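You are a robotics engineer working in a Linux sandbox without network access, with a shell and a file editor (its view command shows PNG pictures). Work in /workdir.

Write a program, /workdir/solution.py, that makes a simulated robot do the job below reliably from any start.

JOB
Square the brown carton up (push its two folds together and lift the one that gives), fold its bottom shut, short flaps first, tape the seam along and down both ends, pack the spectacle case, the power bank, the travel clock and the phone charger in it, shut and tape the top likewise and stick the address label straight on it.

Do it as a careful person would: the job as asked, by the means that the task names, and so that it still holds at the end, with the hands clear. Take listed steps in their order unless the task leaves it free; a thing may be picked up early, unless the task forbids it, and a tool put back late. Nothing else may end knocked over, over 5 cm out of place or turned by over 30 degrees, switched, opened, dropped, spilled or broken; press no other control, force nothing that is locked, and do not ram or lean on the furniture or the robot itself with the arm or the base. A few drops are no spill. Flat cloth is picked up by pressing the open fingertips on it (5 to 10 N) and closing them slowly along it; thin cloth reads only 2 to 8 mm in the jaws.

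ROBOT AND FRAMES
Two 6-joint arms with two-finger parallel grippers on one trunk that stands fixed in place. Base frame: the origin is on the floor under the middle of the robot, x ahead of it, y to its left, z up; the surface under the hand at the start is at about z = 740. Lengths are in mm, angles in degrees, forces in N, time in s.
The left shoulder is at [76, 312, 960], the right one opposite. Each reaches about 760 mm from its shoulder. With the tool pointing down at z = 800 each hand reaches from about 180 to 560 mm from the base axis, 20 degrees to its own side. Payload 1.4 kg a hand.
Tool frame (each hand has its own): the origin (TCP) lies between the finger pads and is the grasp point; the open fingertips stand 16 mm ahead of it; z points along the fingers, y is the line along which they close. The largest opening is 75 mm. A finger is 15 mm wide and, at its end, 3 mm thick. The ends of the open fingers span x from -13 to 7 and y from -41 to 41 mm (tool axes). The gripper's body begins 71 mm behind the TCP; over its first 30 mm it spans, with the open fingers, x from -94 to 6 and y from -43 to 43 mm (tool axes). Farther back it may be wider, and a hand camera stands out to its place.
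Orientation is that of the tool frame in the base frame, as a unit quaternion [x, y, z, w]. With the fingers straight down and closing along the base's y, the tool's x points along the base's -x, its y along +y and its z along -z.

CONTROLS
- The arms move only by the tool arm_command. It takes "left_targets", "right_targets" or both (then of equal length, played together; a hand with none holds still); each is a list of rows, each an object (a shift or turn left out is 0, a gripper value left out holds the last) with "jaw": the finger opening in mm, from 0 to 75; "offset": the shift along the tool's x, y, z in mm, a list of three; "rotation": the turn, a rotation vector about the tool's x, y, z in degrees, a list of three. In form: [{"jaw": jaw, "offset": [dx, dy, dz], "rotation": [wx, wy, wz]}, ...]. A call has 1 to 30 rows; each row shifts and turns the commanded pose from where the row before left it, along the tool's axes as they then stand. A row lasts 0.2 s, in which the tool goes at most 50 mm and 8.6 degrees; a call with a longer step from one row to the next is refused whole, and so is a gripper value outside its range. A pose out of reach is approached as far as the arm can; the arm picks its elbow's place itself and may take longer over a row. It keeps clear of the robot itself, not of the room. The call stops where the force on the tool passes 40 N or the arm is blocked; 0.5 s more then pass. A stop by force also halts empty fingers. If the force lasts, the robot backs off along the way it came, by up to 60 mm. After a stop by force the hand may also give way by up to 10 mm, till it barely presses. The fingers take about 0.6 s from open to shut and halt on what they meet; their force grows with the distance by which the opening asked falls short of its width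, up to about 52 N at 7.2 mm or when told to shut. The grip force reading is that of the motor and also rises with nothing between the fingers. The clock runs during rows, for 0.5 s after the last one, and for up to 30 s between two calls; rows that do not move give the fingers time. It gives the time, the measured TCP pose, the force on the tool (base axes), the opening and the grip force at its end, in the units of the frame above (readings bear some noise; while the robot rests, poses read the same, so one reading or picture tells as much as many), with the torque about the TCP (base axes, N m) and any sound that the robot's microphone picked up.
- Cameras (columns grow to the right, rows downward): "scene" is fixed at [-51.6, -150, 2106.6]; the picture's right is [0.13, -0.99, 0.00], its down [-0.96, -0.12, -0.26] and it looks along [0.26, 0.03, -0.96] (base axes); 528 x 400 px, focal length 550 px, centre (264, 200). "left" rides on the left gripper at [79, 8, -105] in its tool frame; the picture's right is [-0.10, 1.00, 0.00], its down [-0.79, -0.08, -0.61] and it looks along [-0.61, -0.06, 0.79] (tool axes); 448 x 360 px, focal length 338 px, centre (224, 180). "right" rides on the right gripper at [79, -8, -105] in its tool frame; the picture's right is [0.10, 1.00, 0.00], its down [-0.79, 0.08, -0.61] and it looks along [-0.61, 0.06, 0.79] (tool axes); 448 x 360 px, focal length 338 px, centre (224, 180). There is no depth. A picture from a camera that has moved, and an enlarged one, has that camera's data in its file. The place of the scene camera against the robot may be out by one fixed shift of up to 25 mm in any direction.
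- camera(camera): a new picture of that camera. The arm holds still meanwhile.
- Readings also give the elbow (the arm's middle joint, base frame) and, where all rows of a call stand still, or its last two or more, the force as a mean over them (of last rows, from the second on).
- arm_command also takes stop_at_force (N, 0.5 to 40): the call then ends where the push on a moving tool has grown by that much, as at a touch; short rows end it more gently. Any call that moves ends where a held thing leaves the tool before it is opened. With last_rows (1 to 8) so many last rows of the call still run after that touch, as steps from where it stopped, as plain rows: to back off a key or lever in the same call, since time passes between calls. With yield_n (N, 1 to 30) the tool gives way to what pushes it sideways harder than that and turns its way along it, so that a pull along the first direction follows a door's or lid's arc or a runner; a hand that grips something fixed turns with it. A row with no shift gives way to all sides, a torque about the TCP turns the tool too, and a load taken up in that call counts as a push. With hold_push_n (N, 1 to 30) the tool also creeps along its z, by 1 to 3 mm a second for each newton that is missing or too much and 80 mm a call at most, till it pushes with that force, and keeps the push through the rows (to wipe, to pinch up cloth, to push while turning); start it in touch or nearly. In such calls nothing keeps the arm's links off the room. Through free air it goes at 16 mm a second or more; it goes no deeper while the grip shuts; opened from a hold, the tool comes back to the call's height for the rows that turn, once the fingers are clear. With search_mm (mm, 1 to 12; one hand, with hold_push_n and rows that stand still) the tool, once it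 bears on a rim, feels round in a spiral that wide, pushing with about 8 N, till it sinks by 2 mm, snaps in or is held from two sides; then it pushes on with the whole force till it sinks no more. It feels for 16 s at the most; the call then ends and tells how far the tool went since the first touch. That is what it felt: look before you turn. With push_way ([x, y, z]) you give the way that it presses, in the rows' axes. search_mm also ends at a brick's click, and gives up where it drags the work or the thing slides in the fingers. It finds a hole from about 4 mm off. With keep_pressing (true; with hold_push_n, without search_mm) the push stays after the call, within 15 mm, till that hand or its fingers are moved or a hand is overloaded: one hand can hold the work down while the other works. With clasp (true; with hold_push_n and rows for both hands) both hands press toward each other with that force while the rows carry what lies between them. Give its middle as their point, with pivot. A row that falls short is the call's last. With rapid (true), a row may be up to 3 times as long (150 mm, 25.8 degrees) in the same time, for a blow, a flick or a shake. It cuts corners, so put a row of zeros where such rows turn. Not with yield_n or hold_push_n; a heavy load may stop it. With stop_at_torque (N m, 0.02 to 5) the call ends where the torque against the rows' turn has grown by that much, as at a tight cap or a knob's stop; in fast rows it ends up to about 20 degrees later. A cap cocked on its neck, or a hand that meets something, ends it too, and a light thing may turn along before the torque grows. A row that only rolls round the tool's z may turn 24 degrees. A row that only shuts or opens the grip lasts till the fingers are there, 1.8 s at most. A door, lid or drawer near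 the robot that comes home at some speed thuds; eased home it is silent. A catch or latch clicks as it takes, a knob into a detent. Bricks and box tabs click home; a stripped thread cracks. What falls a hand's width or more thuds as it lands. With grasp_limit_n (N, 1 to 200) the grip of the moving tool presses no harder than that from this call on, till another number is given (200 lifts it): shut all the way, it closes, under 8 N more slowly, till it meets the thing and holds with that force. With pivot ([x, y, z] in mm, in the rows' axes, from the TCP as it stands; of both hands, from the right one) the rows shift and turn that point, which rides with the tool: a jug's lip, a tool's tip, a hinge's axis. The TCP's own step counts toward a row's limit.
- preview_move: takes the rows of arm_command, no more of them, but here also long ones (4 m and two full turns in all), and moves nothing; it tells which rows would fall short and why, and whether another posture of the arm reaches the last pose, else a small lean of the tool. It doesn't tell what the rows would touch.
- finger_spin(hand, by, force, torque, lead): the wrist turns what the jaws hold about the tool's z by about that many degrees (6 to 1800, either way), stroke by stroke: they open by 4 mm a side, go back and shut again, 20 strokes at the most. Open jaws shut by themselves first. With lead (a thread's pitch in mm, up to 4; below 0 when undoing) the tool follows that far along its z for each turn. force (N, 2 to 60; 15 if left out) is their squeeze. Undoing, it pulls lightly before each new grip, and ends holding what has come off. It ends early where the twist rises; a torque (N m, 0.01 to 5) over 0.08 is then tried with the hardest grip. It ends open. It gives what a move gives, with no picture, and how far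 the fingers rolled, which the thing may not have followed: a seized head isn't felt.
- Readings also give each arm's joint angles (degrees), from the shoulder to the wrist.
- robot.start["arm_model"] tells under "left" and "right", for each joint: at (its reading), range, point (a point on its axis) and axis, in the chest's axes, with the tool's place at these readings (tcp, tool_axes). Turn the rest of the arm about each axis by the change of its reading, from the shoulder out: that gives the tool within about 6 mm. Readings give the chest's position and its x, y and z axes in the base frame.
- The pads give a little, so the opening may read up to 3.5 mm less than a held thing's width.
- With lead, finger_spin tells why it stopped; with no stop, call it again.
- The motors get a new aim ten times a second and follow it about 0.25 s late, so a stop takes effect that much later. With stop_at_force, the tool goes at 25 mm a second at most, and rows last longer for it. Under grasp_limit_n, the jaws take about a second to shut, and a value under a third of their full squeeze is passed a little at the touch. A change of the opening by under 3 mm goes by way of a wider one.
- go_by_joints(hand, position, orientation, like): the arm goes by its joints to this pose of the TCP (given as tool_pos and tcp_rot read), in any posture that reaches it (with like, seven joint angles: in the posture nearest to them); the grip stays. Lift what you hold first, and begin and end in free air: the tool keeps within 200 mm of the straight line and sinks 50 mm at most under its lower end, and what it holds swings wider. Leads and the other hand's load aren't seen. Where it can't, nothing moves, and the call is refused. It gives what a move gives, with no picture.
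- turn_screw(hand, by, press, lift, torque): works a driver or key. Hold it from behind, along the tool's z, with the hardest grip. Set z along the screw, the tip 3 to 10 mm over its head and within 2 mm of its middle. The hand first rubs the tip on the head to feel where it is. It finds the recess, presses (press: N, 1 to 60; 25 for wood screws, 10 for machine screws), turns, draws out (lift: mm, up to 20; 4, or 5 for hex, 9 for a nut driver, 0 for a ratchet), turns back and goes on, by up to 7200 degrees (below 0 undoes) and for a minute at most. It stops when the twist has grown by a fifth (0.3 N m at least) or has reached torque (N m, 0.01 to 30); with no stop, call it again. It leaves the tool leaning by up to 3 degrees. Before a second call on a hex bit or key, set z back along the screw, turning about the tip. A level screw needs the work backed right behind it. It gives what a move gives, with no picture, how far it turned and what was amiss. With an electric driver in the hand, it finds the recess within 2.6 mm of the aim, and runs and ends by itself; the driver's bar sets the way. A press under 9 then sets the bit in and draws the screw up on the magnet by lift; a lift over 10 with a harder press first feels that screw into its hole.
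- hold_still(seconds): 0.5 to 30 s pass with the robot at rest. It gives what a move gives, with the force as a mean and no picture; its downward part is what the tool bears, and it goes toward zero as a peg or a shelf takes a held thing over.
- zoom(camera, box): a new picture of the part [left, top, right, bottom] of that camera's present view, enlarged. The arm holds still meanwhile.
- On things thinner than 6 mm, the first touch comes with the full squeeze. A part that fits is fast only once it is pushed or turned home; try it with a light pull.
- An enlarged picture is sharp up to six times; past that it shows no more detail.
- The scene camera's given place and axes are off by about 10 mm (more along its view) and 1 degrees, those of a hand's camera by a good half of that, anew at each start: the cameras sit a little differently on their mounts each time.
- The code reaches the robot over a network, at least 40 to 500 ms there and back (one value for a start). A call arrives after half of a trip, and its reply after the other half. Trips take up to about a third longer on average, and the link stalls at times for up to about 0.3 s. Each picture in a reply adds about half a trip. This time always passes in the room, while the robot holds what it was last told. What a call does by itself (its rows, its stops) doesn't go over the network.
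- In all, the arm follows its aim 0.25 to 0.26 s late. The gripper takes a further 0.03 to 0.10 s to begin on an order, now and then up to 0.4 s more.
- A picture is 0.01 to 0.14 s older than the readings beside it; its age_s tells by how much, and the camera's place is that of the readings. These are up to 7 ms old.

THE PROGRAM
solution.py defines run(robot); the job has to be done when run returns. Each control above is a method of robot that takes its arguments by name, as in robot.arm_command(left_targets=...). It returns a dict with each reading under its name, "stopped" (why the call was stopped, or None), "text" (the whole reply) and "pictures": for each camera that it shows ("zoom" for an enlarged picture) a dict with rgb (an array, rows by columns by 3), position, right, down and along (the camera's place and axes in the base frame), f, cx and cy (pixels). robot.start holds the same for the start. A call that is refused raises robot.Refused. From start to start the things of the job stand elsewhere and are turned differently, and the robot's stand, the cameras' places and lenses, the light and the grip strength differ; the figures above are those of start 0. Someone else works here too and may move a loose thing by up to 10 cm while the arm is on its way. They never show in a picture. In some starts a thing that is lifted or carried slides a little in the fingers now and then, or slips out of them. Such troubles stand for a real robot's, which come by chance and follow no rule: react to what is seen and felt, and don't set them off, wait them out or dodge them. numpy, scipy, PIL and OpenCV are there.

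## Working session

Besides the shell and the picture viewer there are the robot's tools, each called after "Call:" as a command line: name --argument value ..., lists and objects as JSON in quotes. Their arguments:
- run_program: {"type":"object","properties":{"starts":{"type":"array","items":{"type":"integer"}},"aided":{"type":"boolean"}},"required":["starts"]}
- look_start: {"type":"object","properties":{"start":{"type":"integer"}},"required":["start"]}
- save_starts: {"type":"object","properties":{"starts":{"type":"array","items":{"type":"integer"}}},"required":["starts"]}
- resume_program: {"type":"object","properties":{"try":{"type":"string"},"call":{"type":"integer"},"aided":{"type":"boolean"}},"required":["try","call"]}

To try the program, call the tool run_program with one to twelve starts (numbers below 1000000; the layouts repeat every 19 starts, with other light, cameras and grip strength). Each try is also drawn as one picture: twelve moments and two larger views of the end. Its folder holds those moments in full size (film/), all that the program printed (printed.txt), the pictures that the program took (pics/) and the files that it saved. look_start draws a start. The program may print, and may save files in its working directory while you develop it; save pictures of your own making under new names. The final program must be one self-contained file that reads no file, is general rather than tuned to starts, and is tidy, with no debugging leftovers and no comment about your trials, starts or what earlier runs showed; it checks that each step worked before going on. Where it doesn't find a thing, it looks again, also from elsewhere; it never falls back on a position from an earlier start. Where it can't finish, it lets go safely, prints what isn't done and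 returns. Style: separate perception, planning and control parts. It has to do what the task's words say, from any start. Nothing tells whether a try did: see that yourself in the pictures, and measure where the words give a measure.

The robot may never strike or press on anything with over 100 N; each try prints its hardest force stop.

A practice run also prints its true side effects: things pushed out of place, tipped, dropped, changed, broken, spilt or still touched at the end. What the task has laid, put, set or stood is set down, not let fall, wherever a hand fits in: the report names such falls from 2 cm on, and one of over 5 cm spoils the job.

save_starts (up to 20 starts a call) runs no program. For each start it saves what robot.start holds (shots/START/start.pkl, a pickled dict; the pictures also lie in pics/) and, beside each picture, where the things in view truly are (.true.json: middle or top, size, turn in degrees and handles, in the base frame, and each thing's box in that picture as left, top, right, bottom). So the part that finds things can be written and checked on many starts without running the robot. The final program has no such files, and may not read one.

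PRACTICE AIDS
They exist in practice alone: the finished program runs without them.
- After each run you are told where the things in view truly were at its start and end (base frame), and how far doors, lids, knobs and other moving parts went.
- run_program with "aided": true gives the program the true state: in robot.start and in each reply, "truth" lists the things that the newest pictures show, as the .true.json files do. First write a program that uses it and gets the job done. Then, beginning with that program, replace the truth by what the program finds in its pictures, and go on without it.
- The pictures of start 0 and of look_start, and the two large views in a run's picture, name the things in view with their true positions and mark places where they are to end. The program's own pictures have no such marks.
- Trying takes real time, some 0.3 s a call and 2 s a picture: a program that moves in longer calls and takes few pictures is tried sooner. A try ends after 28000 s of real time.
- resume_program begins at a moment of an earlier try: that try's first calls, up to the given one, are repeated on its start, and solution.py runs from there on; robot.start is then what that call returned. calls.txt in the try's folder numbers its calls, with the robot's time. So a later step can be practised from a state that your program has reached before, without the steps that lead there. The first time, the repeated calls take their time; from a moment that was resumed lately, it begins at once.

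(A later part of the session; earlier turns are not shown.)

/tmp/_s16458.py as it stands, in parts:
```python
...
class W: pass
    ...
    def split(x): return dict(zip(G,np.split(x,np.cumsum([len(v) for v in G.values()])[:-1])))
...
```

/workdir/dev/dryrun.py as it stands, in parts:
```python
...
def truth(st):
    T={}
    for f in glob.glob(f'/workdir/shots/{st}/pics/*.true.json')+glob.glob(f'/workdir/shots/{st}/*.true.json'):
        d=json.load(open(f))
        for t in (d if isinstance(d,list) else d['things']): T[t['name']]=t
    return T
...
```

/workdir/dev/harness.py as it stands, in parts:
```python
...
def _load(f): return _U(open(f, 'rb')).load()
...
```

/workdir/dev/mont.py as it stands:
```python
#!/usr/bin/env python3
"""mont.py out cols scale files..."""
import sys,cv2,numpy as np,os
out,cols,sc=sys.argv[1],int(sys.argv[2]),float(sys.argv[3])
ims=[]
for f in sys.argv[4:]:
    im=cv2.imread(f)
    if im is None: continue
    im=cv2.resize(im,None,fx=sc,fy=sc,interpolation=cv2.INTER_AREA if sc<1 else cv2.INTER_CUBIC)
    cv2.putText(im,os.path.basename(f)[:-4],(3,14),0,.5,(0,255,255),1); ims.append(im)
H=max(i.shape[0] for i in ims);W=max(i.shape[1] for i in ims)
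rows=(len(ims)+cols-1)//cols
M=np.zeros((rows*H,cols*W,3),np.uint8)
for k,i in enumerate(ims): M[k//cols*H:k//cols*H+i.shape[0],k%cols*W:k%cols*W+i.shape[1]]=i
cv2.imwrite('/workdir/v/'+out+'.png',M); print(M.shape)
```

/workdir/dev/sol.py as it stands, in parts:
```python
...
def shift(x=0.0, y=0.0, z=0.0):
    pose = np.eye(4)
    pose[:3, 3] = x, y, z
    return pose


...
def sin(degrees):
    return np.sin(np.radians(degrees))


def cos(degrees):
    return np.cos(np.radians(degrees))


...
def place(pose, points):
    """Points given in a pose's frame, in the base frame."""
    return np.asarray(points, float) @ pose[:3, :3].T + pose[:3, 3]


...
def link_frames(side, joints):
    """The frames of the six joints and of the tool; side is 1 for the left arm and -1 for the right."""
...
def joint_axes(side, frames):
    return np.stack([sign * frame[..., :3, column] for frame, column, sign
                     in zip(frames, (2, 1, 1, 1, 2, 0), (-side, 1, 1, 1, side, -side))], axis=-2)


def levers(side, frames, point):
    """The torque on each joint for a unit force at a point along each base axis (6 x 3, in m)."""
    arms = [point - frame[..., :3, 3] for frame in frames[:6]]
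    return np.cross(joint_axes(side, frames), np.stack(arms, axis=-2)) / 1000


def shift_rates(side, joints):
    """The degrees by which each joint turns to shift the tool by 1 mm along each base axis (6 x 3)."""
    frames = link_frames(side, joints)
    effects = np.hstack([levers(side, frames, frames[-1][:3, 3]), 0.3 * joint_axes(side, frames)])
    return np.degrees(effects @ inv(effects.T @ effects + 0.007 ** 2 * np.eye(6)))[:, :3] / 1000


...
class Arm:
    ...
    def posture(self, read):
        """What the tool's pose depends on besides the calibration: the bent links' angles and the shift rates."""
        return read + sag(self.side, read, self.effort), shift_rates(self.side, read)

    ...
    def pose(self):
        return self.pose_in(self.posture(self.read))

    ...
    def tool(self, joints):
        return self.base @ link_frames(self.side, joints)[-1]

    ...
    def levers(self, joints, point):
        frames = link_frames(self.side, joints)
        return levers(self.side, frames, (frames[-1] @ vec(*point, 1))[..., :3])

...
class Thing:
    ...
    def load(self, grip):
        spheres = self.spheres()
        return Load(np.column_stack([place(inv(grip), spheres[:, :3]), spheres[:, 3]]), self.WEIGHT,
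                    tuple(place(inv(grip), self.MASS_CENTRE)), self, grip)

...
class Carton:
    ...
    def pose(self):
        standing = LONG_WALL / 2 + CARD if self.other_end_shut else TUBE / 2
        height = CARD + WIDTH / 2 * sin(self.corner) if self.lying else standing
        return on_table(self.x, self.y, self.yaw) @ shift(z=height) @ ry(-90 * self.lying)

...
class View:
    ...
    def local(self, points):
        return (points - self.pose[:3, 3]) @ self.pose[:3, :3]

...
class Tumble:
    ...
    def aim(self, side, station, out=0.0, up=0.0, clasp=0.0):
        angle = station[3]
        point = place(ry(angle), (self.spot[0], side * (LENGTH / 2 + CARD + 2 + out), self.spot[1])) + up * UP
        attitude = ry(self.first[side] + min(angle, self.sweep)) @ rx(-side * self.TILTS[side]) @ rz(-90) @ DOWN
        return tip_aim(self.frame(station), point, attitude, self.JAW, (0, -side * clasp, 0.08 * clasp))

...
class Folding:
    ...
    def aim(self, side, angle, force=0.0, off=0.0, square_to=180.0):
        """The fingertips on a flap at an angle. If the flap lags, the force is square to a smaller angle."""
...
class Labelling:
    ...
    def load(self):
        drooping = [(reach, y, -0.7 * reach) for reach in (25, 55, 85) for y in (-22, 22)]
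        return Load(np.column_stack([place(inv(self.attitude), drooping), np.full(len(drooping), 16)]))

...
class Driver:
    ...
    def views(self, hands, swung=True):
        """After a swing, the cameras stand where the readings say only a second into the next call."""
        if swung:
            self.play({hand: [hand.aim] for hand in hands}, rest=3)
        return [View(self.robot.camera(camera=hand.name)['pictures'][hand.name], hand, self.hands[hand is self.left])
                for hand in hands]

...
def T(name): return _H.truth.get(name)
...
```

```bash
cd /workdir && grep -E '^(358|359|360|361|413|414) ' runs/110_start136/log.txt | cut -c1-250; sed -n 1,195p src/60_control.py; grep -n "def \|^import\|^from" dev/st.py
```

```text
358 arm l[260,384,1016] w72 bbf:90 bw:89 carton 501,-127,792 y-92 t90 fbf:90 lbf:93? lw:91? rbf:94 rw:91 
359 arm r[369,108,803] w75 bbf:90 bw:89 carton 501,-127,792 y-92 t90 fbf:90 lbf:93 lw:91 rbf:94 rw:91? 
360 arm r[368,108,802] w75 bbf:90 bw:89 carton 501,-127,792 y-92 t90 fbf:90 lbf:93 lw:91 rbf:94 rw:91? 
413 arm r[368,99,801] w75 bbf:90 bw:89 carton 501,-127,792 y-92 t90? fbf:90 lbf:93 lw:91 rbf:94 rw:91? 
414 arm r[374,108,794] w72 bbf:90 bw:89 carton 501,-127,792 y-92 t90? fbf:90 lbf:93 lw:91 rbf:94 rw:91? 
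# ======================================================================================================
# CONTROL
# ======================================================================================================

ROW_TIME, ROW_SHIFT, ROW_TURN, ROWS_PER_CALL = 0.2, 48.0, 8.3, 30
FAST, BRISK, SLOW, CREEP = 190.0, 100.0, 40.0, 20.0     # mm a second
MAX_LEAD = 88.0     # the robot takes an arm for blocked if its command lies much farther from the tool


class Hand(Arm):
    """An arm under control. Its joints are soft, so a force is exerted by commanding beyond the true pose."""

    def __init__(self, name, side):
        super().__init__(name, side)
        self.aim = None
        self.goal = np.zeros(6)         # the joint angles of the aim
        self.lag = np.zeros(6)          # the part of the command that overcomes friction
        self.trim = np.zeros(6)         # the part that takes out a remaining error
        self.jaw = OPEN
        self.in_step = False            # whether the robot's commanded pose is known exactly

    def start_afresh(self):
        self.effort = np.zeros(6)
        self.aim, self.goal, self.jaw = Aim(self.pose), self.joints, None
        self.lag, self.trim, self.in_step = np.zeros(6), np.zeros(6), False

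    def command_for(self, aim):
        """Takes up the next aim and returns the joint angles to ask for."""
        goal = self.solve(aim.pose)
        self.lag = np.clip(self.lag + 2 * (goal - self.goal), -FRICTION, FRICTION)
        self.trim = self.trim * np.exp(-np.abs(goal - self.goal).max() / 15)
        self.aim, self.goal = aim, goal
        self.effort = self.effort_for(goal, aim.force, aim.at)
        self.effort *= MAX_LEAD / max(apart(aim.pose, self.tool(goal + self.effort / STIFFNESS))[0], MAX_LEAD)
        self.effort[0] += 0.3 * self.lag[0]     # the first joint bears no weight, so its drag takes up its play
        command = self.commands_for(goal, self.effort)
        short = np.clip(goal - self.solve(self.pose_in(self.posture(command - self.effort / STIFFNESS))), -8, 8)
        short *= np.clip(self.margin(goal) / 8, 0, 1)
        return np.clip(command + short + self.lag + self.trim, JOINT_RANGE[0] + 1, JOINT_RANGE[1] - 1)

    def correct(self, joints=slice(None)):
        """Changes the trim so that the next command takes out what the joints fall short of their goal."""
        error = np.zeros(6)
        error[joints] = (self.goal - self.joints)[joints]
        wrong = np.abs(error) > 0.12
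        lag = np.where(wrong, np.sign(error) * FRICTION, self.lag)
        self.trim = np.clip(self.trim + wrong * error - 0.25 * (lag - self.lag), -3, 3)
        self.lag = lag

    def error(self):
        """From where the working point is meant to be to where it is."""
        return place(self.pose, self.aim.at) - place(self.aim.pose, self.aim.at)

    def here(self):
        """An aim at the pose that the tool has got to, with no force."""
        return Aim(self.pose, at=self.aim.at)


class Driver:
    """Turns aims into the robot's rows and keeps the hands up to date with its replies."""

    def __init__(self, robot):
        self.robot = robot
        self.hands = self.left, self.right = Hand('left', 1), Hand('right', -1)
        self.sounds = []
        self._take(robot.start)
        for hand in self.hands:
            hand.start_afresh()
            hand.command, hand.mount = hand.read, hand.mount_in(robot.start['pictures'][hand.name])

    def _take(self, reply):
        for hand in self.hands:
            hand.read = np.delete(np.array(reply[f'{hand.name}_joint angles'], float), 2)
            hand.width = reply[f'{hand.name}_width']
        for line in reply['text'].splitlines():
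            if line.startswith('heard:'):
                self.sounds += line[len('heard:'):].replace(',', ' ').split()

    def views(self, hands, swung=True):
        """After a swing, the cameras stand where the readings say only a second into the next call."""
        if swung:
            self.play({hand: [hand.aim] for hand in hands}, rest=3)
        return [View(self.robot.camera(camera=hand.name)['pictures'][hand.name], hand, self.hands[hand is self.left])
                for hand in hands]

    def wait(self, seconds):
        self._take(self.robot.hold_still(seconds=seconds))

    def get_in_step(self, hand):
        """Makes the robot's commanded pose known again, with the hand in free air."""
        pose = link_frames(hand.side, hand.command)[-1]
        try:
            reply = self.robot.go_by_joints(hand=hand.name, position=pose[:3, 3].tolist(),
                                            orientation=Rotation.from_matrix(pose[:3, :3]).as_quat().tolist(),
                                            like=np.insert(hand.command, 2, 0).tolist())
        except self.robot.Refused:
            return
        self._take(reply)
        hand.in_step = not reply['stopped']

    def _rows(self, tracks):
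        """For each row of the call, each hand's command and the row that leads to it."""
        commands = {hand: hand.command for hand in tracks}
        for aims in zip(*tracks.values()):
            ends = {hand: hand.command_for(aim) for hand, aim in zip(tracks, aims)}
            for count in range(1, 100):
                ways = {hand: np.linspace(commands[hand], ends[hand], count + 1) for hand in tracks}
                poses = {hand: link_frames(hand.side, ways[hand])[-1] for hand in tracks}
                steps = {hand: inv(poses[hand][:-1]) @ poses[hand][1:] for hand in tracks}
                if all(norm(step[:3, 3]) < ROW_SHIFT and norm(spin_of(step)) < ROW_TURN
                       for own in steps.values() for step in own):
                    break
            for number in range(count):
                rows = {}
                for hand, aim in zip(tracks, aims):
                    step = steps[hand][number]
                    row = {'offset': step[:3, 3].tolist(), 'rotation': spin_of(step).tolist()}
                    if aim.jaw is not None and aim.jaw != hand.jaw:
                        row['jaw'] = hand.jaw = float(aim.jaw)
                    rows[hand] = ways[hand][number + 1], row
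                yield rows
            commands = ends

    def play(self, tracks, rest=0):
        """Runs lists of aims, one aim a row, for one hand or both. A row that falls short ends the robot's call."""
        rows = list(self._rows({hand: aims + aims[-1:] * rest for hand, aims in tracks.items()}))
        missed = 0.0
        while rows:
            batch = rows[:ROWS_PER_CALL]
            reply = self.robot.arm_command(**{f'{hand.name}_targets': [row[hand][1] for row in batch]
                                              for hand in tracks})
            self._take(reply)
            short = re.search(r'(\w+) hand out of reach.*?\(row (\d+):.*?short by ([\d.]+) mm and ([\d.]+)', reply['text'])
            done = int(short[2]) if short else len(batch)
            missed += float(short[3]) + float(short[4]) + 1 if short else 0
            dbg(*leads(tracks, batch, reply))
            for hand in tracks:
                command, row = batch[done - 1][hand]
                if missed > 20 and short[1] == hand.name:
                    before = batch[done - 2][hand][0] if done > 1 else hand.command
                    command = command + (before - command) * min(float(short[3]) / (norm(row['offset']) + 0.1), 1)
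                hand.command = hand.read if reply['stopped'] else command
                hand.in_step &= not short
            if reply['stopped'] or missed > 20:
                for hand in self.hands:
                    hand.start_afresh()
                raise Setback(reply['stopped']) if reply['stopped'] else FellShort('an arm fell short of its way')
            rows = rows[done:]

    def move(self, paths, speed=SLOW, rest=0):
        """Goes straight from aim to aim. Each hand is given one aim or a list; both go in step."""
        paths = {hand: aims if isinstance(aims, list) else [aims] for hand, aims in paths.items()}
        tracks = {hand: [hand.aim] for hand in paths}
        for aims in zip(*paths.values()):
            legs = [(tracks[hand][-1], aim) for hand, aim in zip(paths, aims)]
            length = max(max(norm(place(a.pose, b.at) - place(b.pose, b.at)), 2.5 * apart(a.pose, b.pose)[1],
                             3 * norm(vec(*a.force) - b.force)) for a, b in legs)
            count = int(length / (speed * ROW_TIME)) + 1
            for hand, (a, b) in zip(paths, legs):
                tracks[hand] += [a.towards(b, (number + 1) / count) for number in range(count)]
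        self.play({hand: track[1:] for hand, track in tracks.items()}, rest)

    def swing(self, routes, jaw=None, speed=FAST, rest=0):
        """Goes by the joints through lists of postures."""
        tracks = {hand: [] for hand in routes}
        starts = {hand: hand.goal for hand in routes}
        for goals in zip(*routes.values()):
            length = 0.0
            for hand, goal in zip(routes, goals):
                poses = hand.tool(np.linspace(starts[hand], goal, 9))
                length = max(length, 8 * np.max([apart(a, b) for a, b in zip(poses, poses[1:])] * vec(1, 5.8)))
            count = int(length / (speed * ROW_TIME)) + 1
            for hand, goal in zip(routes, goals):
                tracks[hand] += [Aim(pose, None if hand.load else jaw)
                                 for pose in hand.tool(np.linspace(starts[hand], goal, count + 1)[1:])]
                starts[hand] = goal
        self.play(tracks, rest)

    def settle(self, *hands, tolerance=1.2):
        """In free air, corrects the hands till their working points are where they are meant to be."""
        for _ in range(3):
            astray = [hand for hand in hands if norm(hand.error()) > tolerance]
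            if not astray:
                return
            for hand in astray:
                hand.correct()
            self.play({hand: [hand.aim] for hand in astray})

    def grip(self, hand, opening):
        """Opens or shuts the fingers and returns the opening that they reach."""
        hand.jaw, hand.aim = float(opening), replace(hand.aim, jaw=None)
        self._take(self.robot.arm_command(**{f'{hand.name}_targets': [{'jaw': hand.jaw}]}))
        return hand.width


1:import sys; sys.path.insert(0,'/workdir/dev')
2:from vw import *
3:def state(run,k):
5:def views_of(run,limit=999):
14:def spotview(specs,name='a',cols=3):
28:def cartonview(run,k,name='a',states=None):
```

```bash
cd /workdir && sed -n 1,40p dev/st.py; sed -n 1,40p src/40_views.py; dev/py <<'EOF'
S=sol
for n in ('0344','0361','0388','0364'):
    (th,views,behind,pose),truth=S._load(f'runs/110_start136/k_{n}_spot.pkl')
    v=views[0]; a=v.arm
    print(n,'read',a.read,'goal',a.goal,'cmd',a.command,'joints',a.joints)
    print('   base',a.base[:3,3],'off',a.offsets,'pose',a.pose[:3,3],'aim',a.aim.pose[:3,3],'rates',S.shift_rates(a.side,a.read)@a.base[:3,3], 'plain', (a.base@S.link_frames(a.side,a.posture(a.read)[0]+a.offsets)[-1])[:3,3])
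EOF
```

```text
import sys; sys.path.insert(0,'/workdir/dev')
from vw import *
def state(run,k):
    job,first,n,truth=sol._load(f'/workdir/runs/{run}/state_{k}.pkl'); sol._H.truth=truth; sol._H.log=sys.stdout; return job
def views_of(run,limit=999):
    st=int(run.split('start')[1]); fs=sorted(f for f in glob.glob(f'/workdir/runs/{run}/pics/*.json') if 'true' not in f and 'scene' not in f)
    class R: pass
    r=R(); r.start=pickle.load(open(f'/workdir/shots/{st}/start.pkl','rb')); job=Job(r); V=[]
    for f in fs[2:2+limit]:
        j=json.load(open(f)); h=job.left if 'left' in f else job.right
        p=dict(j,rgb=cv2.imread(f[:-4]+'png')[...,::-1]); h.read=joints_for(h.side,facing(p['position'],p['along'],p['right'])@inv(h.mount))
        V.append(View(p,h,job.planner.other(h))); V[-1].file=f; V[-1].age=j.get('age_s')
    return job,V
def spotview(specs,name='a',cols=3):
    ims=[]
    for run,k in specs:
        (thing,views,behind,pose),truth=sol._load(f'/workdir/runs/{run}/k_{k:04d}_spot.pkl')
        for v in views[:1]:
            s=Silhouette(v,thing.colours,behind)
            im=v.rgb.copy()
            im[s.mask & grown(~s.mask,1)]=(0,255,0)
            im[s.hidden & grown(~s.hidden,1)]=(255,0,255)
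            if pose is not None:
                c=v.covered(thing.solids(pose)); im[c & grown(~c,1)]=(255,255,0)
            ims.append(im)
    while len(ims)%cols: ims.append(ims[0]*0)
    cv2.imwrite(f'/workdir/v/{name}.png',np.vstack([np.hstack(ims[i:i+cols]) for i in range(0,len(ims),cols)])[...,::-1])
def cartonview(run,k,name='a',states=None):
    (exp,views,loose,found),truth=sol._load(f'/workdir/runs/{run}/k_{k:04d}_carton.pkl')
    c,q=find_carton(exp,views,loose); print('expected',exp,'\nfound',c,q,'\nchosen',found)
    ims=[]
    for v in views[:4]:
        s=Silhouette(v,('card','orange')); im=v.rgb.copy()
        im[s.mask & grown(~s.mask,1)]=(0,255,0); im[s.hidden & grown(~s.hidden,1)]=(255,0,255)
        m=v.covered(c.solids()); im[m & grown(~m,1)]=(255,255,0)
        ims+=[v.rgb,im]
    cv2.imwrite(f'/workdir/v/{name}.png',np.vstack([np.hstack(ims[i:i+4]) for i in range(0,len(ims),4)])[...,::-1])
# ======================================================================================================
# PERCEPTION
# ======================================================================================================

FINGER_OUTLINE = ((7, 16), (-3, 16), (-15, 0), (-45, -30), (-94, -45), (-94, -60), (7, -60))


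def grown(mask, pixels):
    disc = cv2.getStructuringElement(cv2.MORPH_ELLIPSE, (2 * pixels + 1,) * 2)
    return cv2.dilate(mask.astype(np.uint8), disc) > 0


class View:
    """A hand camera's picture with the camera's true pose and the part of it that the robot hides."""

    def __init__(self, picture, arm, other):
        self.rgb = np.array(picture['rgb'], np.uint8)
        self.focal, self.centre = picture['f'], vec(picture['cx'], picture['cy']) - 0.5
        self.arm, self.mount = arm, arm.mount_in(picture)
        self.posture = arm.posture(arm.read)
        self.pose = self._kinds = None
        self.locate()
        self.hidden = self._robot_mask(arm, other)

    def locate(self):
        """Works out the camera's pose by the arm's present calibration."""
        self.pose = self.arm.pose_in(self.posture) @ self.mount @ self.arm.mount_error

    def local(self, points):
        return (points - self.pose[:3, 3]) @ self.pose[:3, :3]

    def pixels(self, points):
        local = self.local(points)
        return self.centre + self.focal * local[..., :2] / np.maximum(local[..., 2:], 15)

    def bearings(self, pixels):
        flat = (np.asarray(pixels, float) - self.centre) / self.focal
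        return unit(np.concatenate([flat, np.ones_like(flat[..., :1])], axis=-1))

    def at_height(self, pixels, z):
0344 read [ 16.6  23.9 109.9  43.7  72.2 -72.8] goal [ 16.6  23.5 111.8  41.9  71.5 -72.5] cmd [ 17.2  23.9 111.   43.   72.6 -73. ] joints [ 16.4  24.3 111.1  42.2  71.6 -72.7]
   base [ 8.6 -0.5 11.1] off [-0.  -0.2  0.9 -1.6 -0.8  0.1] pose [391.5 191.1 833.8] aim [390.  190.  836.1] rates [-0.3  0.4 -3.5  3.2 -0.  -0.3] plain [391.5 191.  833.8]
0361 read [ 56.5  76.   23.2  79.5  88.3 -58.2] goal [ 56.2  68.9  32.5  78.6  90.  -62.5] cmd [ 56.6  75.7  25.   84.   88.8 -58.8] joints [ 56.5  60.2  58.3  63.1  90.  -62.3]
   base [16.  11.2 10. ] off [ 0.1 -0.1  0.7  1.4  1.6 -4.1] pose [365.8  78.  797.2] aim [385.8 103.  834.9] rates [ -0.8  19.5 -41.7  21.8  -0.   -0.8] plain [385.1 106.4 802.8]
0388 read [ 57.4  76.4  23.   79.5  88.5 -45.7] goal [ 57.2  69.1  32.2  78.7  90.  -49.9] cmd [ 57.6  75.8  25.   84.7  88.8 -45.3] joints [ 57.4  60.4  58.5  62.9  90.2 -49.8]
   base [16.  11.2 10. ] off [ 0.1 -0.1  0.7  1.4  1.6 -4.1] pose [351.3  77.8 795.1] aim [370.  104.9 834.9] rates [ -0.8  19.6 -41.9  21.9  -0.   -0.8] plain [370.4 106.9 800.7]
0364 read [ 68.3  50.9  55.4  76.4 117.4 -43.9] goal [ 68.1  51.   57.6  77.1 119.  -47.9] cmd [ 68.5  50.   55.9  76.1 118.  -43.3] joints [ 68.2  51.   57.7  77.  118.8 -48.1]
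   base [16.  11.2 10. ] off [ 0.1 -0.1  0.7  1.4  1.6 -4.1] pose [335.6  67.2 914.2] aim [336.8  66.2 914.9] rates [ -1.3   4.8 -11.    5.5   0.1  -1.5] plain [336.2  69.1 915.1]
```

```bash
cd /workdir && cat > dev/stretchdata.py <<'EOF'
import sys; sys.path.insert(0,'/workdir/dev'); from st import *
from multiprocessing import Pool
S=sol
def one(f):
    try: (th,views,behind,pose),truth=S._load(f)
    except Exception as e: return None
    if len(views)!=1 or pose is None: return None
    v=views[0]; a=v.arm; t=truth.get(th.name) or truth.get('red '+th.name)
    if not t or t.get('tilt',0)>3 and 'gun' not in th.name: return None
    p=S.place(pose,(-141.5,51,0) if 'gun' in th.name else (0,0,0)); p[2]=740+th.size[2]*0.7
    return dict(f=f,name=th.name,side=a.side,read=a.read,bent=v.posture[0],off=a.offsets,base=a.base[:3,3],cam=v.mount@a.mount_error,local=v.local(p),z=p[2],true=np.array(t['centre'][:2]))
fs=sorted(glob.glob('runs/10[6-8]_*/k_*_spot.pkl')+glob.glob('runs/110_*/k_*_spot.pkl'))
with Pool(4) as P: D=[d for d in P.map(one,fs,20) if d]
pickle.dump(D,open('dev/stretch.pkl','wb')); print(len(fs),len(D))
EOF
nproc; time python3 dev/stretchdata.py; dev/py <<'EOF'
S=sol
D=pickle.load(open('dev/stretch.pkl','rb'))
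def rates(side,j,lam,w=0.3):
    fr=S.link_frames(side,j); e=np.hstack([S.levers(side,fr,fr[-1][:3,3]),w*S.joint_axes(side,fr)])
    return np.degrees(e@S.inv(e.T@e+lam**2*np.eye(6)))[:,:3]/1000
def err(d,tool):
    c=tool@d['cam']; r=c[:3,:3]@d['local']; return (c[:3,3]+r*(d['z']-c[2,3])/r[2])[:2]-d['true']
for d in D:
    m=rates(d['side'],d['read'],.007)@d['base']
    if abs(m[2])>9:
        az=-d['side']*d['read'][0]; u=np.array([S.cos(az),S.sin(az)])
        o=[err(d,S.link_frames(d['side'],d['bent']+d['off']+rates(d['side'],d['read'],l)@d['base'])[-1])@u for l in (.007,.02,.04)]
        o.append(err(d,S.shift(*d['base'])@S.link_frames(d['side'],d['bent']+d['off'])[-1])@u)
        if abs(o[0])<50: print(d['f'][5:-9],d['name'][:6],'elb %.0f d%.0f rad %.0f'%(d['read'][2],m[2],d['base'][:2]@u),np.array(o))
EOF
```

```text
2
1486 1299
106_start17/k_0230 tape g elb 48 d-13 rad 18 [ -8.6  -9.  -10.2  -5.1]
106_start17/k_0233 tape g elb 56 d-11 rad 18 [ -9.   -9.6 -11.2  -6.4]
106_start17/k_0520 travel elb 29 d-16 rad 10 [-7.5 -6.3 -6.6 -2. ]
106_start17/k_0736 tape g elb 37 d-18 rad 17 [-10.2  -9.6 -10.1  -3.4]
106_start17/k_0745 tape g elb 48 d-13 rad 17 [-10.3 -10.9 -12.5  -6.7]
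106_start17/k_0756 tape g elb 47 d-14 rad 20 [-8.4 -8.4 -8.8 -4.5]
106_start31/k_0104 tape g elb 34 d-18 rad 14 [-4.1 -3.2 -3.6  2.4]
106_start31/k_0113 tape g elb 50 d-10 rad 14 [-4.  -4.6 -6.1 -1.9]
106_start31/k_0138 tape g elb 45 d-12 rad 14 [-3.1 -3.4 -4.4 -0.1]
106_start31/k_0141 tape g elb 52 d-10 rad 14 [-3.1 -3.7 -5.2 -1.2]
106_start31/k_0265 tape g elb 38 d-14 rad 12 [-1.1 -1.  -1.6  2.3]
106_start31/k_0270 tape g elb 46 d-10 rad 12 [-0.4 -0.9 -2.2  1.4]
106_start31/k_0357 specta elb 27 d-10 rad 4 [-7.8 -7.7 -8.1 -5.8]
106_start31/k_0633 tape g elb 37 d-14 rad 12 [-1.2 -1.1 -1.6  2.3]
106_start31/k_0640 tape g elb 38 d-13 rad 12 [-0.3 -0.7 -1.8  2.6]
106_start31/k_0687 tape g elb 29 d-19 rad 12 [-4.1 -1.9 -1.9  3.4]
106_start31/k_0696 tape g elb 36 d-14 rad 12 [-1.8 -1.9 -2.9  2. ]
107_start36/k_0264 tape g elb 42 d-12 rad 13 [-4.  -4.2 -4.9 -1.2]
107_start36/k_0434 travel elb 34 d-14 rad 12 [-4.  -3.8 -4.4  0.3]
107_start36/k_0563 tape g elb 47 d-10 rad 13 [-3.7 -4.  -4.9 -1.7]
107_start36/k_0662 tape g elb 35 d-18 rad 16 [-7.4 -6.6 -6.9 -0.8]
107_start36/k_0671 tape g elb 46 d-12 rad 16 [-7.4 -8.1 -9.7 -4.2]
107_start36/k_0682 tape g elb 68 d-9 rad 20 [-8.1 -8.3 -8.9 -6.5]
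107_start39/k_0102 travel elb 26 d-19 rad 9 [1.8 4.8 4.7 9.2]
107_start39/k_0622 phone  elb 43 d-10 rad 10 [15.9 15.5 14.6 17.6]
107_start39/k_0648 phone  elb 44 d-9 rad 10 [11.3 10.9  9.9 12.9]
107_start42/k_0100 travel elb 57 d-9 rad 15 [-2.9 -3.3 -4.3 -1.5]
107_start42/k_0474 phone  elb 57 d-10 rad 17 [-18.6 -19.  -20.3 -16.5]
107_start42/k_0666 tape g elb 24 d15 rad -8 [-8.1 -2.7 -1.1 -4.4]
107_start43/k_0083 power  elb 46 d-9 rad 11 [-6.1 -6.6 -7.6 -4.6]
107_start43/k_0098 tape g elb 34 d-11 rad 9 [-14.  -14.2 -14.9 -11.2]
107_start43/k_0352 power  elb 28 d-19 rad 11 [-11.9  -9.5  -9.5  -4.3]
107_start43/k_0631 tape g elb 29 d-13 rad 8 [-10.9 -10.5 -11.   -7.4]
107_start50/k_0098 tape g elb 29 d-18 rad 11 [-8.1 -6.  -6.1 -0.9]
107_start50/k_0121 tape g elb 44 d-10 rad 11 [-5.2 -5.6 -6.6 -3.3]
107_start50/k_0124 tape g elb 41 d-13 rad 12 [-5.9 -5.7 -6.  -2.9]
107_start50/k_0127 tape g elb 26 d-19 rad 10 [-8.2 -5.6 -5.7 -0.9]
107_start50/k_0260 tape g elb 31 d-12 rad 8 [-3.3 -3.1 -3.5 -0.7]
107_start50/k_0305 tape g elb 35 d-10 rad 8 [-1.9 -2.  -2.6 -0. ]
107_start50/k_0402 specta elb 29 d-14 rad 8 [-4.7 -4.1 -4.4 -1. ]
107_start50/k_0642 tape g elb 37 d-9 rad 8 [-3.1 -3.4 -4.1 -1.6]
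107_start51/k_0086 travel elb 25 d19 rad -11 [-3.1  5.3  8.   3.6]
107_start51/k_0094 travel elb 43 d9 rad -11 [-2.2 -0.6  1.9 -0.7]
107_start51/k_0121 tape g elb 25 d17 rad -11 [-5.4  2.2  4.6  0.7]
107_start51/k_0267 tape g elb 31 d13 rad -11 [-3.4  0.   2.7 -0.3]
107_start51/k_0276 tape g elb 33 d13 rad -11 [-4.  -0.5  2.8 -1. ]
108_start60/k_0395 specta elb 27 d-31 rad 18 [-7.1  1.7  3.2 12.3]
108_start60/k_0420 specta elb 28 d-29 rad 18 [-4.5  2.9  4.3 13.1]
108_start60/k_0426 specta elb 46 d-14 rad 18 [3.5 3.  1.5 7.4]
108_start60/k_0467 power  elb 66 d-9 rad 18 [4.9 4.5 3.4 6.5]
108_start60/k_0512 travel elb 48 d-13 rad 18 [4.4 4.1 3.1 7.4]
108_start60/k_0516 travel elb 55 d-11 rad 18 [4.8 4.2 2.7 6.9]
108_start60/k_0562 phone  elb 34 d-23 rad 18 [-7.1 -4.9 -4.5  3.3]
108_start60/k_0568 phone  elb 55 d-12 rad 18 [-6.1 -6.7 -8.4 -3.6]
108_start67/k_0146 tape g elb 44 d-9 rad 10 [-5.3 -5.8 -6.9 -3.5]
108_start67/k_0394 specta elb 37 d-12 rad 11 [-1.7 -2.  -3.   1.4]
108_start67/k_0704 tape g elb 41 d-14 rad 13 [-9.4 -9.2 -9.6 -5.8]
108_start67/k_0707 tape g elb 30 d-15 rad 10 [-6.1 -5.5 -6.  -1.5]
108_start67/k_0716 tape g elb 40 d-10 rad 10 [-5.8 -6.5 -7.9 -3.9]
108_start69/k_0103 tape g elb 28 d-18 rad 10 [-10.4  -8.3  -8.3  -3.4]
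108_start69/k_0629 tape g elb 39 d-10 rad 9 [-2.3 -2.5 -3.2 -0.6]
108_start69/k_0717 tape g elb 30 d-15 rad 10 [-7.3 -6.4 -6.9 -2.4]
108_start70/k_0082 travel elb 26 d16 rad -12 [-3.4  2.9  5.6  1.7]
108_start70/k_0117 tape g elb 28 d11 rad -10 [0.2 3.2 4.9 2.3]
110_start108/k_0110 travel elb 25 d20 rad -12 [-7.5  0.6  3.6 -0.7]
110_start108/k_0117 travel elb 45 d9 rad -12 [-6.  -4.5 -1.9 -4.5]
110_start108/k_0148 tape g elb 24 d21 rad -11 [-10.8  -0.4   2.3  -2.2]
110_start108/k_0415 power  elb 40 d14 rad -16 [-9.6 -6.9 -3.1 -6.2]
110_start108/k_0420 power  elb 50 d11 rad -16 [-10.5  -9.   -5.9  -8.5]
110_start108/k_0594 tape g elb 34 d12 rad -12 [-8.2 -5.1 -2.2 -5.3]
110_start108/k_0603 tape g elb 43 d9 rad -12 [-8.5 -6.8 -4.1 -6.8]
110_start112/k_0128 tape g elb 38 d-22 rad 21 [-7.1 -5.9 -5.9  2.3]
110_start112/k_0137 tape g elb 49 d-15 rad 21 [-6.1 -6.8 -8.5 -1.3]
110_start115/k_0099 travel elb 27 d-12 rad 6 [2.8 3.2 2.8 5.7]
110_start118/k_0438 phone  elb 58 d-10 rad 17 [-16.7 -17.1 -18.3 -14.5]
110_start118/k_0591 addres elb 52 d-10 rad 17 [-5.5 -5.3 -5.3 -3.6]
110_start118/k_0628 tape g elb 28 d15 rad -11 [-12.3  -7.   -3.9  -7.7]
110_start126/k_0101 tape g elb 26 d-23 rad 13 [-9.1 -3.9 -3.4  3.2]
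110_start126/k_0110 tape g elb 49 d-9 rad 13 [ -8.2  -8.8 -10.2  -6.3]
110_start126/k_0650 tape g elb 27 d-20 rad 11 [-8.3 -5.3 -5.2  0.2]
110_start127/k_0082 travel elb 29 d14 rad -11 [-6.9 -2.5  0.4 -3.1]
110_start127/k_0121 tape g elb 28 d10 rad -8 [-4.5 -1.9 -0.4 -2.7]
110_start127/k_0145 tape g elb 28 d9 rad -8 [31.3 33.9 35.5 33.1]
110_start136/k_0098 phone  elb 30 d-13 rad 7 [-0.9 -0.6 -1.   1.9]
110_start136/k_0120 travel elb 31 d-12 rad 7 [4.2 4.3 3.6 7.1]
110_start136/k_0361 specta elb 23 d-42 rad 18 [-23.5  -0.5   1.8  12.2]
110_start136/k_0364 specta elb 55 d-11 rad 16 [5.  4.8 4.1 7.4]
110_start136/k_0388 specta elb 23 d-42 rad 18 [-22.9   0.8   3.   13.5]
real	0m0.875s
user	0m0.581s
sys	0m0.402s
```

```bash
cd /workdir; dev/py <<'EOF'
S=sol
import time
def mk(lamf):
    def rates(side,j):
        fr=S.link_frames(side,j); e=np.hstack([S.levers(side,fr,fr[-1][:3,3]),.3*S.joint_axes(side,fr)])
        return np.degrees(e@S.inv(e.T@e+lamf(j)**2*np.eye(6)))[:,:3]/1000
    return rates
D=pickle.load(open('dev/stretch.pkl','rb'))
def err(d,tool):
    c=tool@d['cam']; r=c[:3,:3]@d['local']; return (c[:3,3]+r*(d['z']-c[2,3])/r[2])[:2]-d['true']
from collections import defaultdict
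for nm,lf in dict(a=lambda j:.007,b=lambda j:.014,c=lambda j:.02,d=lambda j:.03,e=lambda j:np.interp(j[2],(30,50),(.02,.007)),f=lambda j:np.interp(j[2],(24,45),(.02,.007)),g=lambda j:np.interp(j[2],(24,40),(.025,.007))).items():
    R=mk(lf); G=defaultdict(list)
    for d in D:
        az=-d['side']*d['read'][0]; u=np.array([S.cos(az),S.sin(az)])
        e=err(d,S.link_frames(d['side'],d['bent']+d['off']+R(d['side'],d['read'])@d['base'])[-1])@u
        if abs(e)<25 and 'phone' not in d['name']: G[d['f'].split('/')[1],d['side'],round(az/40)].append((e,d['read'][2]))
    r=[];q=[]
    for g in G.values():
        g=np.array(g); ref=g[g[:,1]>45,0]
        if len(ref)>1: r+=list(g[g[:,1]<34,0]-np.median(ref)); q+=list(g[g[:,1]>=34,0]-np.median(ref))
    print(nm,len(r),'%.2f %.2f | %.2f'%(np.mean(r),np.std(r),np.std(q)))
EOF
```

```text
a 48 -3.85 3.21 | 1.90
b 48 -2.42 2.64 | 1.89
c 48 -1.72 2.79 | 1.88
d 48 -1.26 3.05 | 1.88
e 48 -1.78 2.92 | 1.89
f 48 -1.93 2.91 | 1.90
g 48 -1.67 3.08 | 1.90
```

```bash
cd /workdir && dev/s 110 117 78 140 170 | grep '^#' | grep -v values; dev/s 110 117 351 380 170 | grep '^#'; dev/s 110 136 78 140 170 | grep '^#' | grep -v values
```

```text
# 79 table [[ 310. -830.]] [[700. 330.]]
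# 79 spot tape gun 0.9 524,-633/27 err 0.6,8.8/-1.0
# 79 spot spectacle case 0.9 429,91/-29 err 2.2,0.2/-0.2
# 79 spot power bank 0.9 578,192/83 err 1.1,1.5/0.7
# 79 spot travel clock 0.8 468,-58/-25 err 2.1,4.9/-1.4
# 79 spot address label 0.9 683,43/-5 err -0.1,2.3/-0.2
# 79 spot phone charger 0.8 552,-1/33 err -4.6,-1.7/0.3
# 79 station (415, -122, 1.5) -122
# 80 DONE 1 clock 120.9 real 118.8 cpu 7.3
# 80 STEP 2 making room
# 81 shift plan spectacle case [0.3 0.3]
# 84 spot spectacle case 1.2 434,89/-29 err 6.5,-2.4/-0.3
# 87 grasp [ 1.2 0.5 -1.3]
# 88 spot spectacle case 1.1 433,89/-29 err 5.8,-2.0/-0.1
# 93 set down [-0.4 2. 4.6] 51.6
# 97 shift plan phone charger [11. 11. 2.5 2.5]
# 100 spot phone charger 0.6 551,-4/32 err -6.4,-4.7/-0.8
# 108 grasp [-2.4 1.7 -4.2]
# 109 spot phone charger 0.6 551,-4/32 err -6.4,-5.3/-0.9
# 115 set down [-0.3 -0.2 4.6] 42.0
# 119 shift plan travel clock [2.3 2.4 2.8 2.8]
# 122 spot travel clock 1.1 472,-64/-24 err 5.9,-0.8/-0.1
# 129 grasp [ 0.5 1.1 -0.4]
# 130 spot travel clock 1.0 474,-65/-24 err 7.5,-1.9/-0.1
# 135 set down [1.4 1.3 3.8] 53.4
# 139 DONE 2 clock 226.5 real 247.0 cpu 21.6
# 139 STEP 3 laying the tape gun ready
# 139 gun shift {tilt=-16.3 roll=-8.6 last_roll=-4.1 x=-108.5 y=-71.4 turned=-19.2} 35.9 r6J6=111 pen5.8
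# 351 DONE 10 clock 800.2 real 1068.9 cpu 76.4
# 351 STEP 11 packing the spectacle case
# 351 packing spectacle case {yaw=0.0} 0.1 
# 352 shift plan spectacle case [50.1 81.3]
# 355 spot spectacle case 1.2 387,192/1 err 7.0,0.5/-0.0
# 362 grasp [-0.1 1.9 0.2]
# 363 spot spectacle case 1.0 386,193/1 err 5.8,0.7/0.0
# 368 set down [ 0.7 -4.3 33.3] 51.3
# 375 spot spectacle case 0.7 388,118/-61 err 19.1,-26.0/3.2
# 378 spot spectacle case 1.0 375,153/-55 err 5.5,8.8/8.7
# 78 table [[ 320. -830.]] [[700. 350.]]
# 78 spot tape gun 0.9 524,-634/28 err 1.0,7.5/-0.0
# 78 spot spectacle case 0.9 433,90/-29 err 5.8,-1.1/-0.2
# 78 spot power bank 0.9 581,190/82 err 4.1,-1.3/-0.1
# 78 spot travel clock 0.8 469,-60/-25 err 2.9,2.9/-0.8
# 78 spot address label 0.9 688,40/-5 err 4.7,-0.5/-0.1
# 78 spot phone charger 0.8 553,-2/35 err -4.1,-3.1/2.0
# 78 station (420, -122, 1.5) -122
# 79 DONE 1 clock 113.8 real 115.4 cpu 8.4
# 79 STEP 2 making room
# 80 shift plan spectacle case [0.3 0.3]
# 83 spot spectacle case 1.1 438,86/-29 err 11.4,-5.1/0.3
# 85 grasp [-1. -0.8 -0.7]
# 86 spot spectacle case 0.6 437,85/-28 err 10.3,-5.9/0.9
# 91 set down [0.1 3.4 6.3] 51.6
# 95 shift plan phone charger [10.1 10.1 4.2 2.6]
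# 98 spot phone charger 0.2 548,-8/33 err -9.0,-9.3/-0.3
# 101 spot phone charger 0.9 556,-7/41 err -1.1,-7.9/8.0
# 101 shift plan phone charger [16.5 16.5 9.3 7.9]
# 108 grasp [ 1. -0.3 0.1]
# 113 set down [0.9 3.1 5.6] 44.0
# 117 shift plan travel clock [2.2 2.2 2.5 2.4]
# 120 spot travel clock 1.2 471,-64/-24 err 4.9,-0.8/0.1
# 122 grasp [-0.4 -0.3 1.1]
# 123 spot travel clock 0.9 472,-64/-24 err 6.4,-1.4/-0.4
# 128 set down [1.8 2.8 6.5] 53.2
# 132 DONE 2 clock 221.3 real 264.1 cpu 35.2
# 132 STEP 3 laying the tape gun ready
# 132 gun shift {tilt=-4.9 roll=-14.6 last_roll=3.0 x=-132.6 y=-75.5 turned=-22.0} 52.8 r6J6=111 pen3.0
# 135 spot tape gun 1.1 522,-634/27 err -1.2,8.2/-0.8
```

```bash
cd /workdir && ls runs/110_start117/film/; python3 dev/mont.py a 2 0.8 runs/110_start117/film/00_* runs/110_start117/film/03_*
```

```text
00_0s.png
01_46s.png
02_92s.png
03_138s.png
04_233s.png
05_392s.png
06_623s.png
07_821s.png
08_1046s.png
09_1224s.png
10_1521s.png
11_1803s.png
(320, 1024, 3)
```

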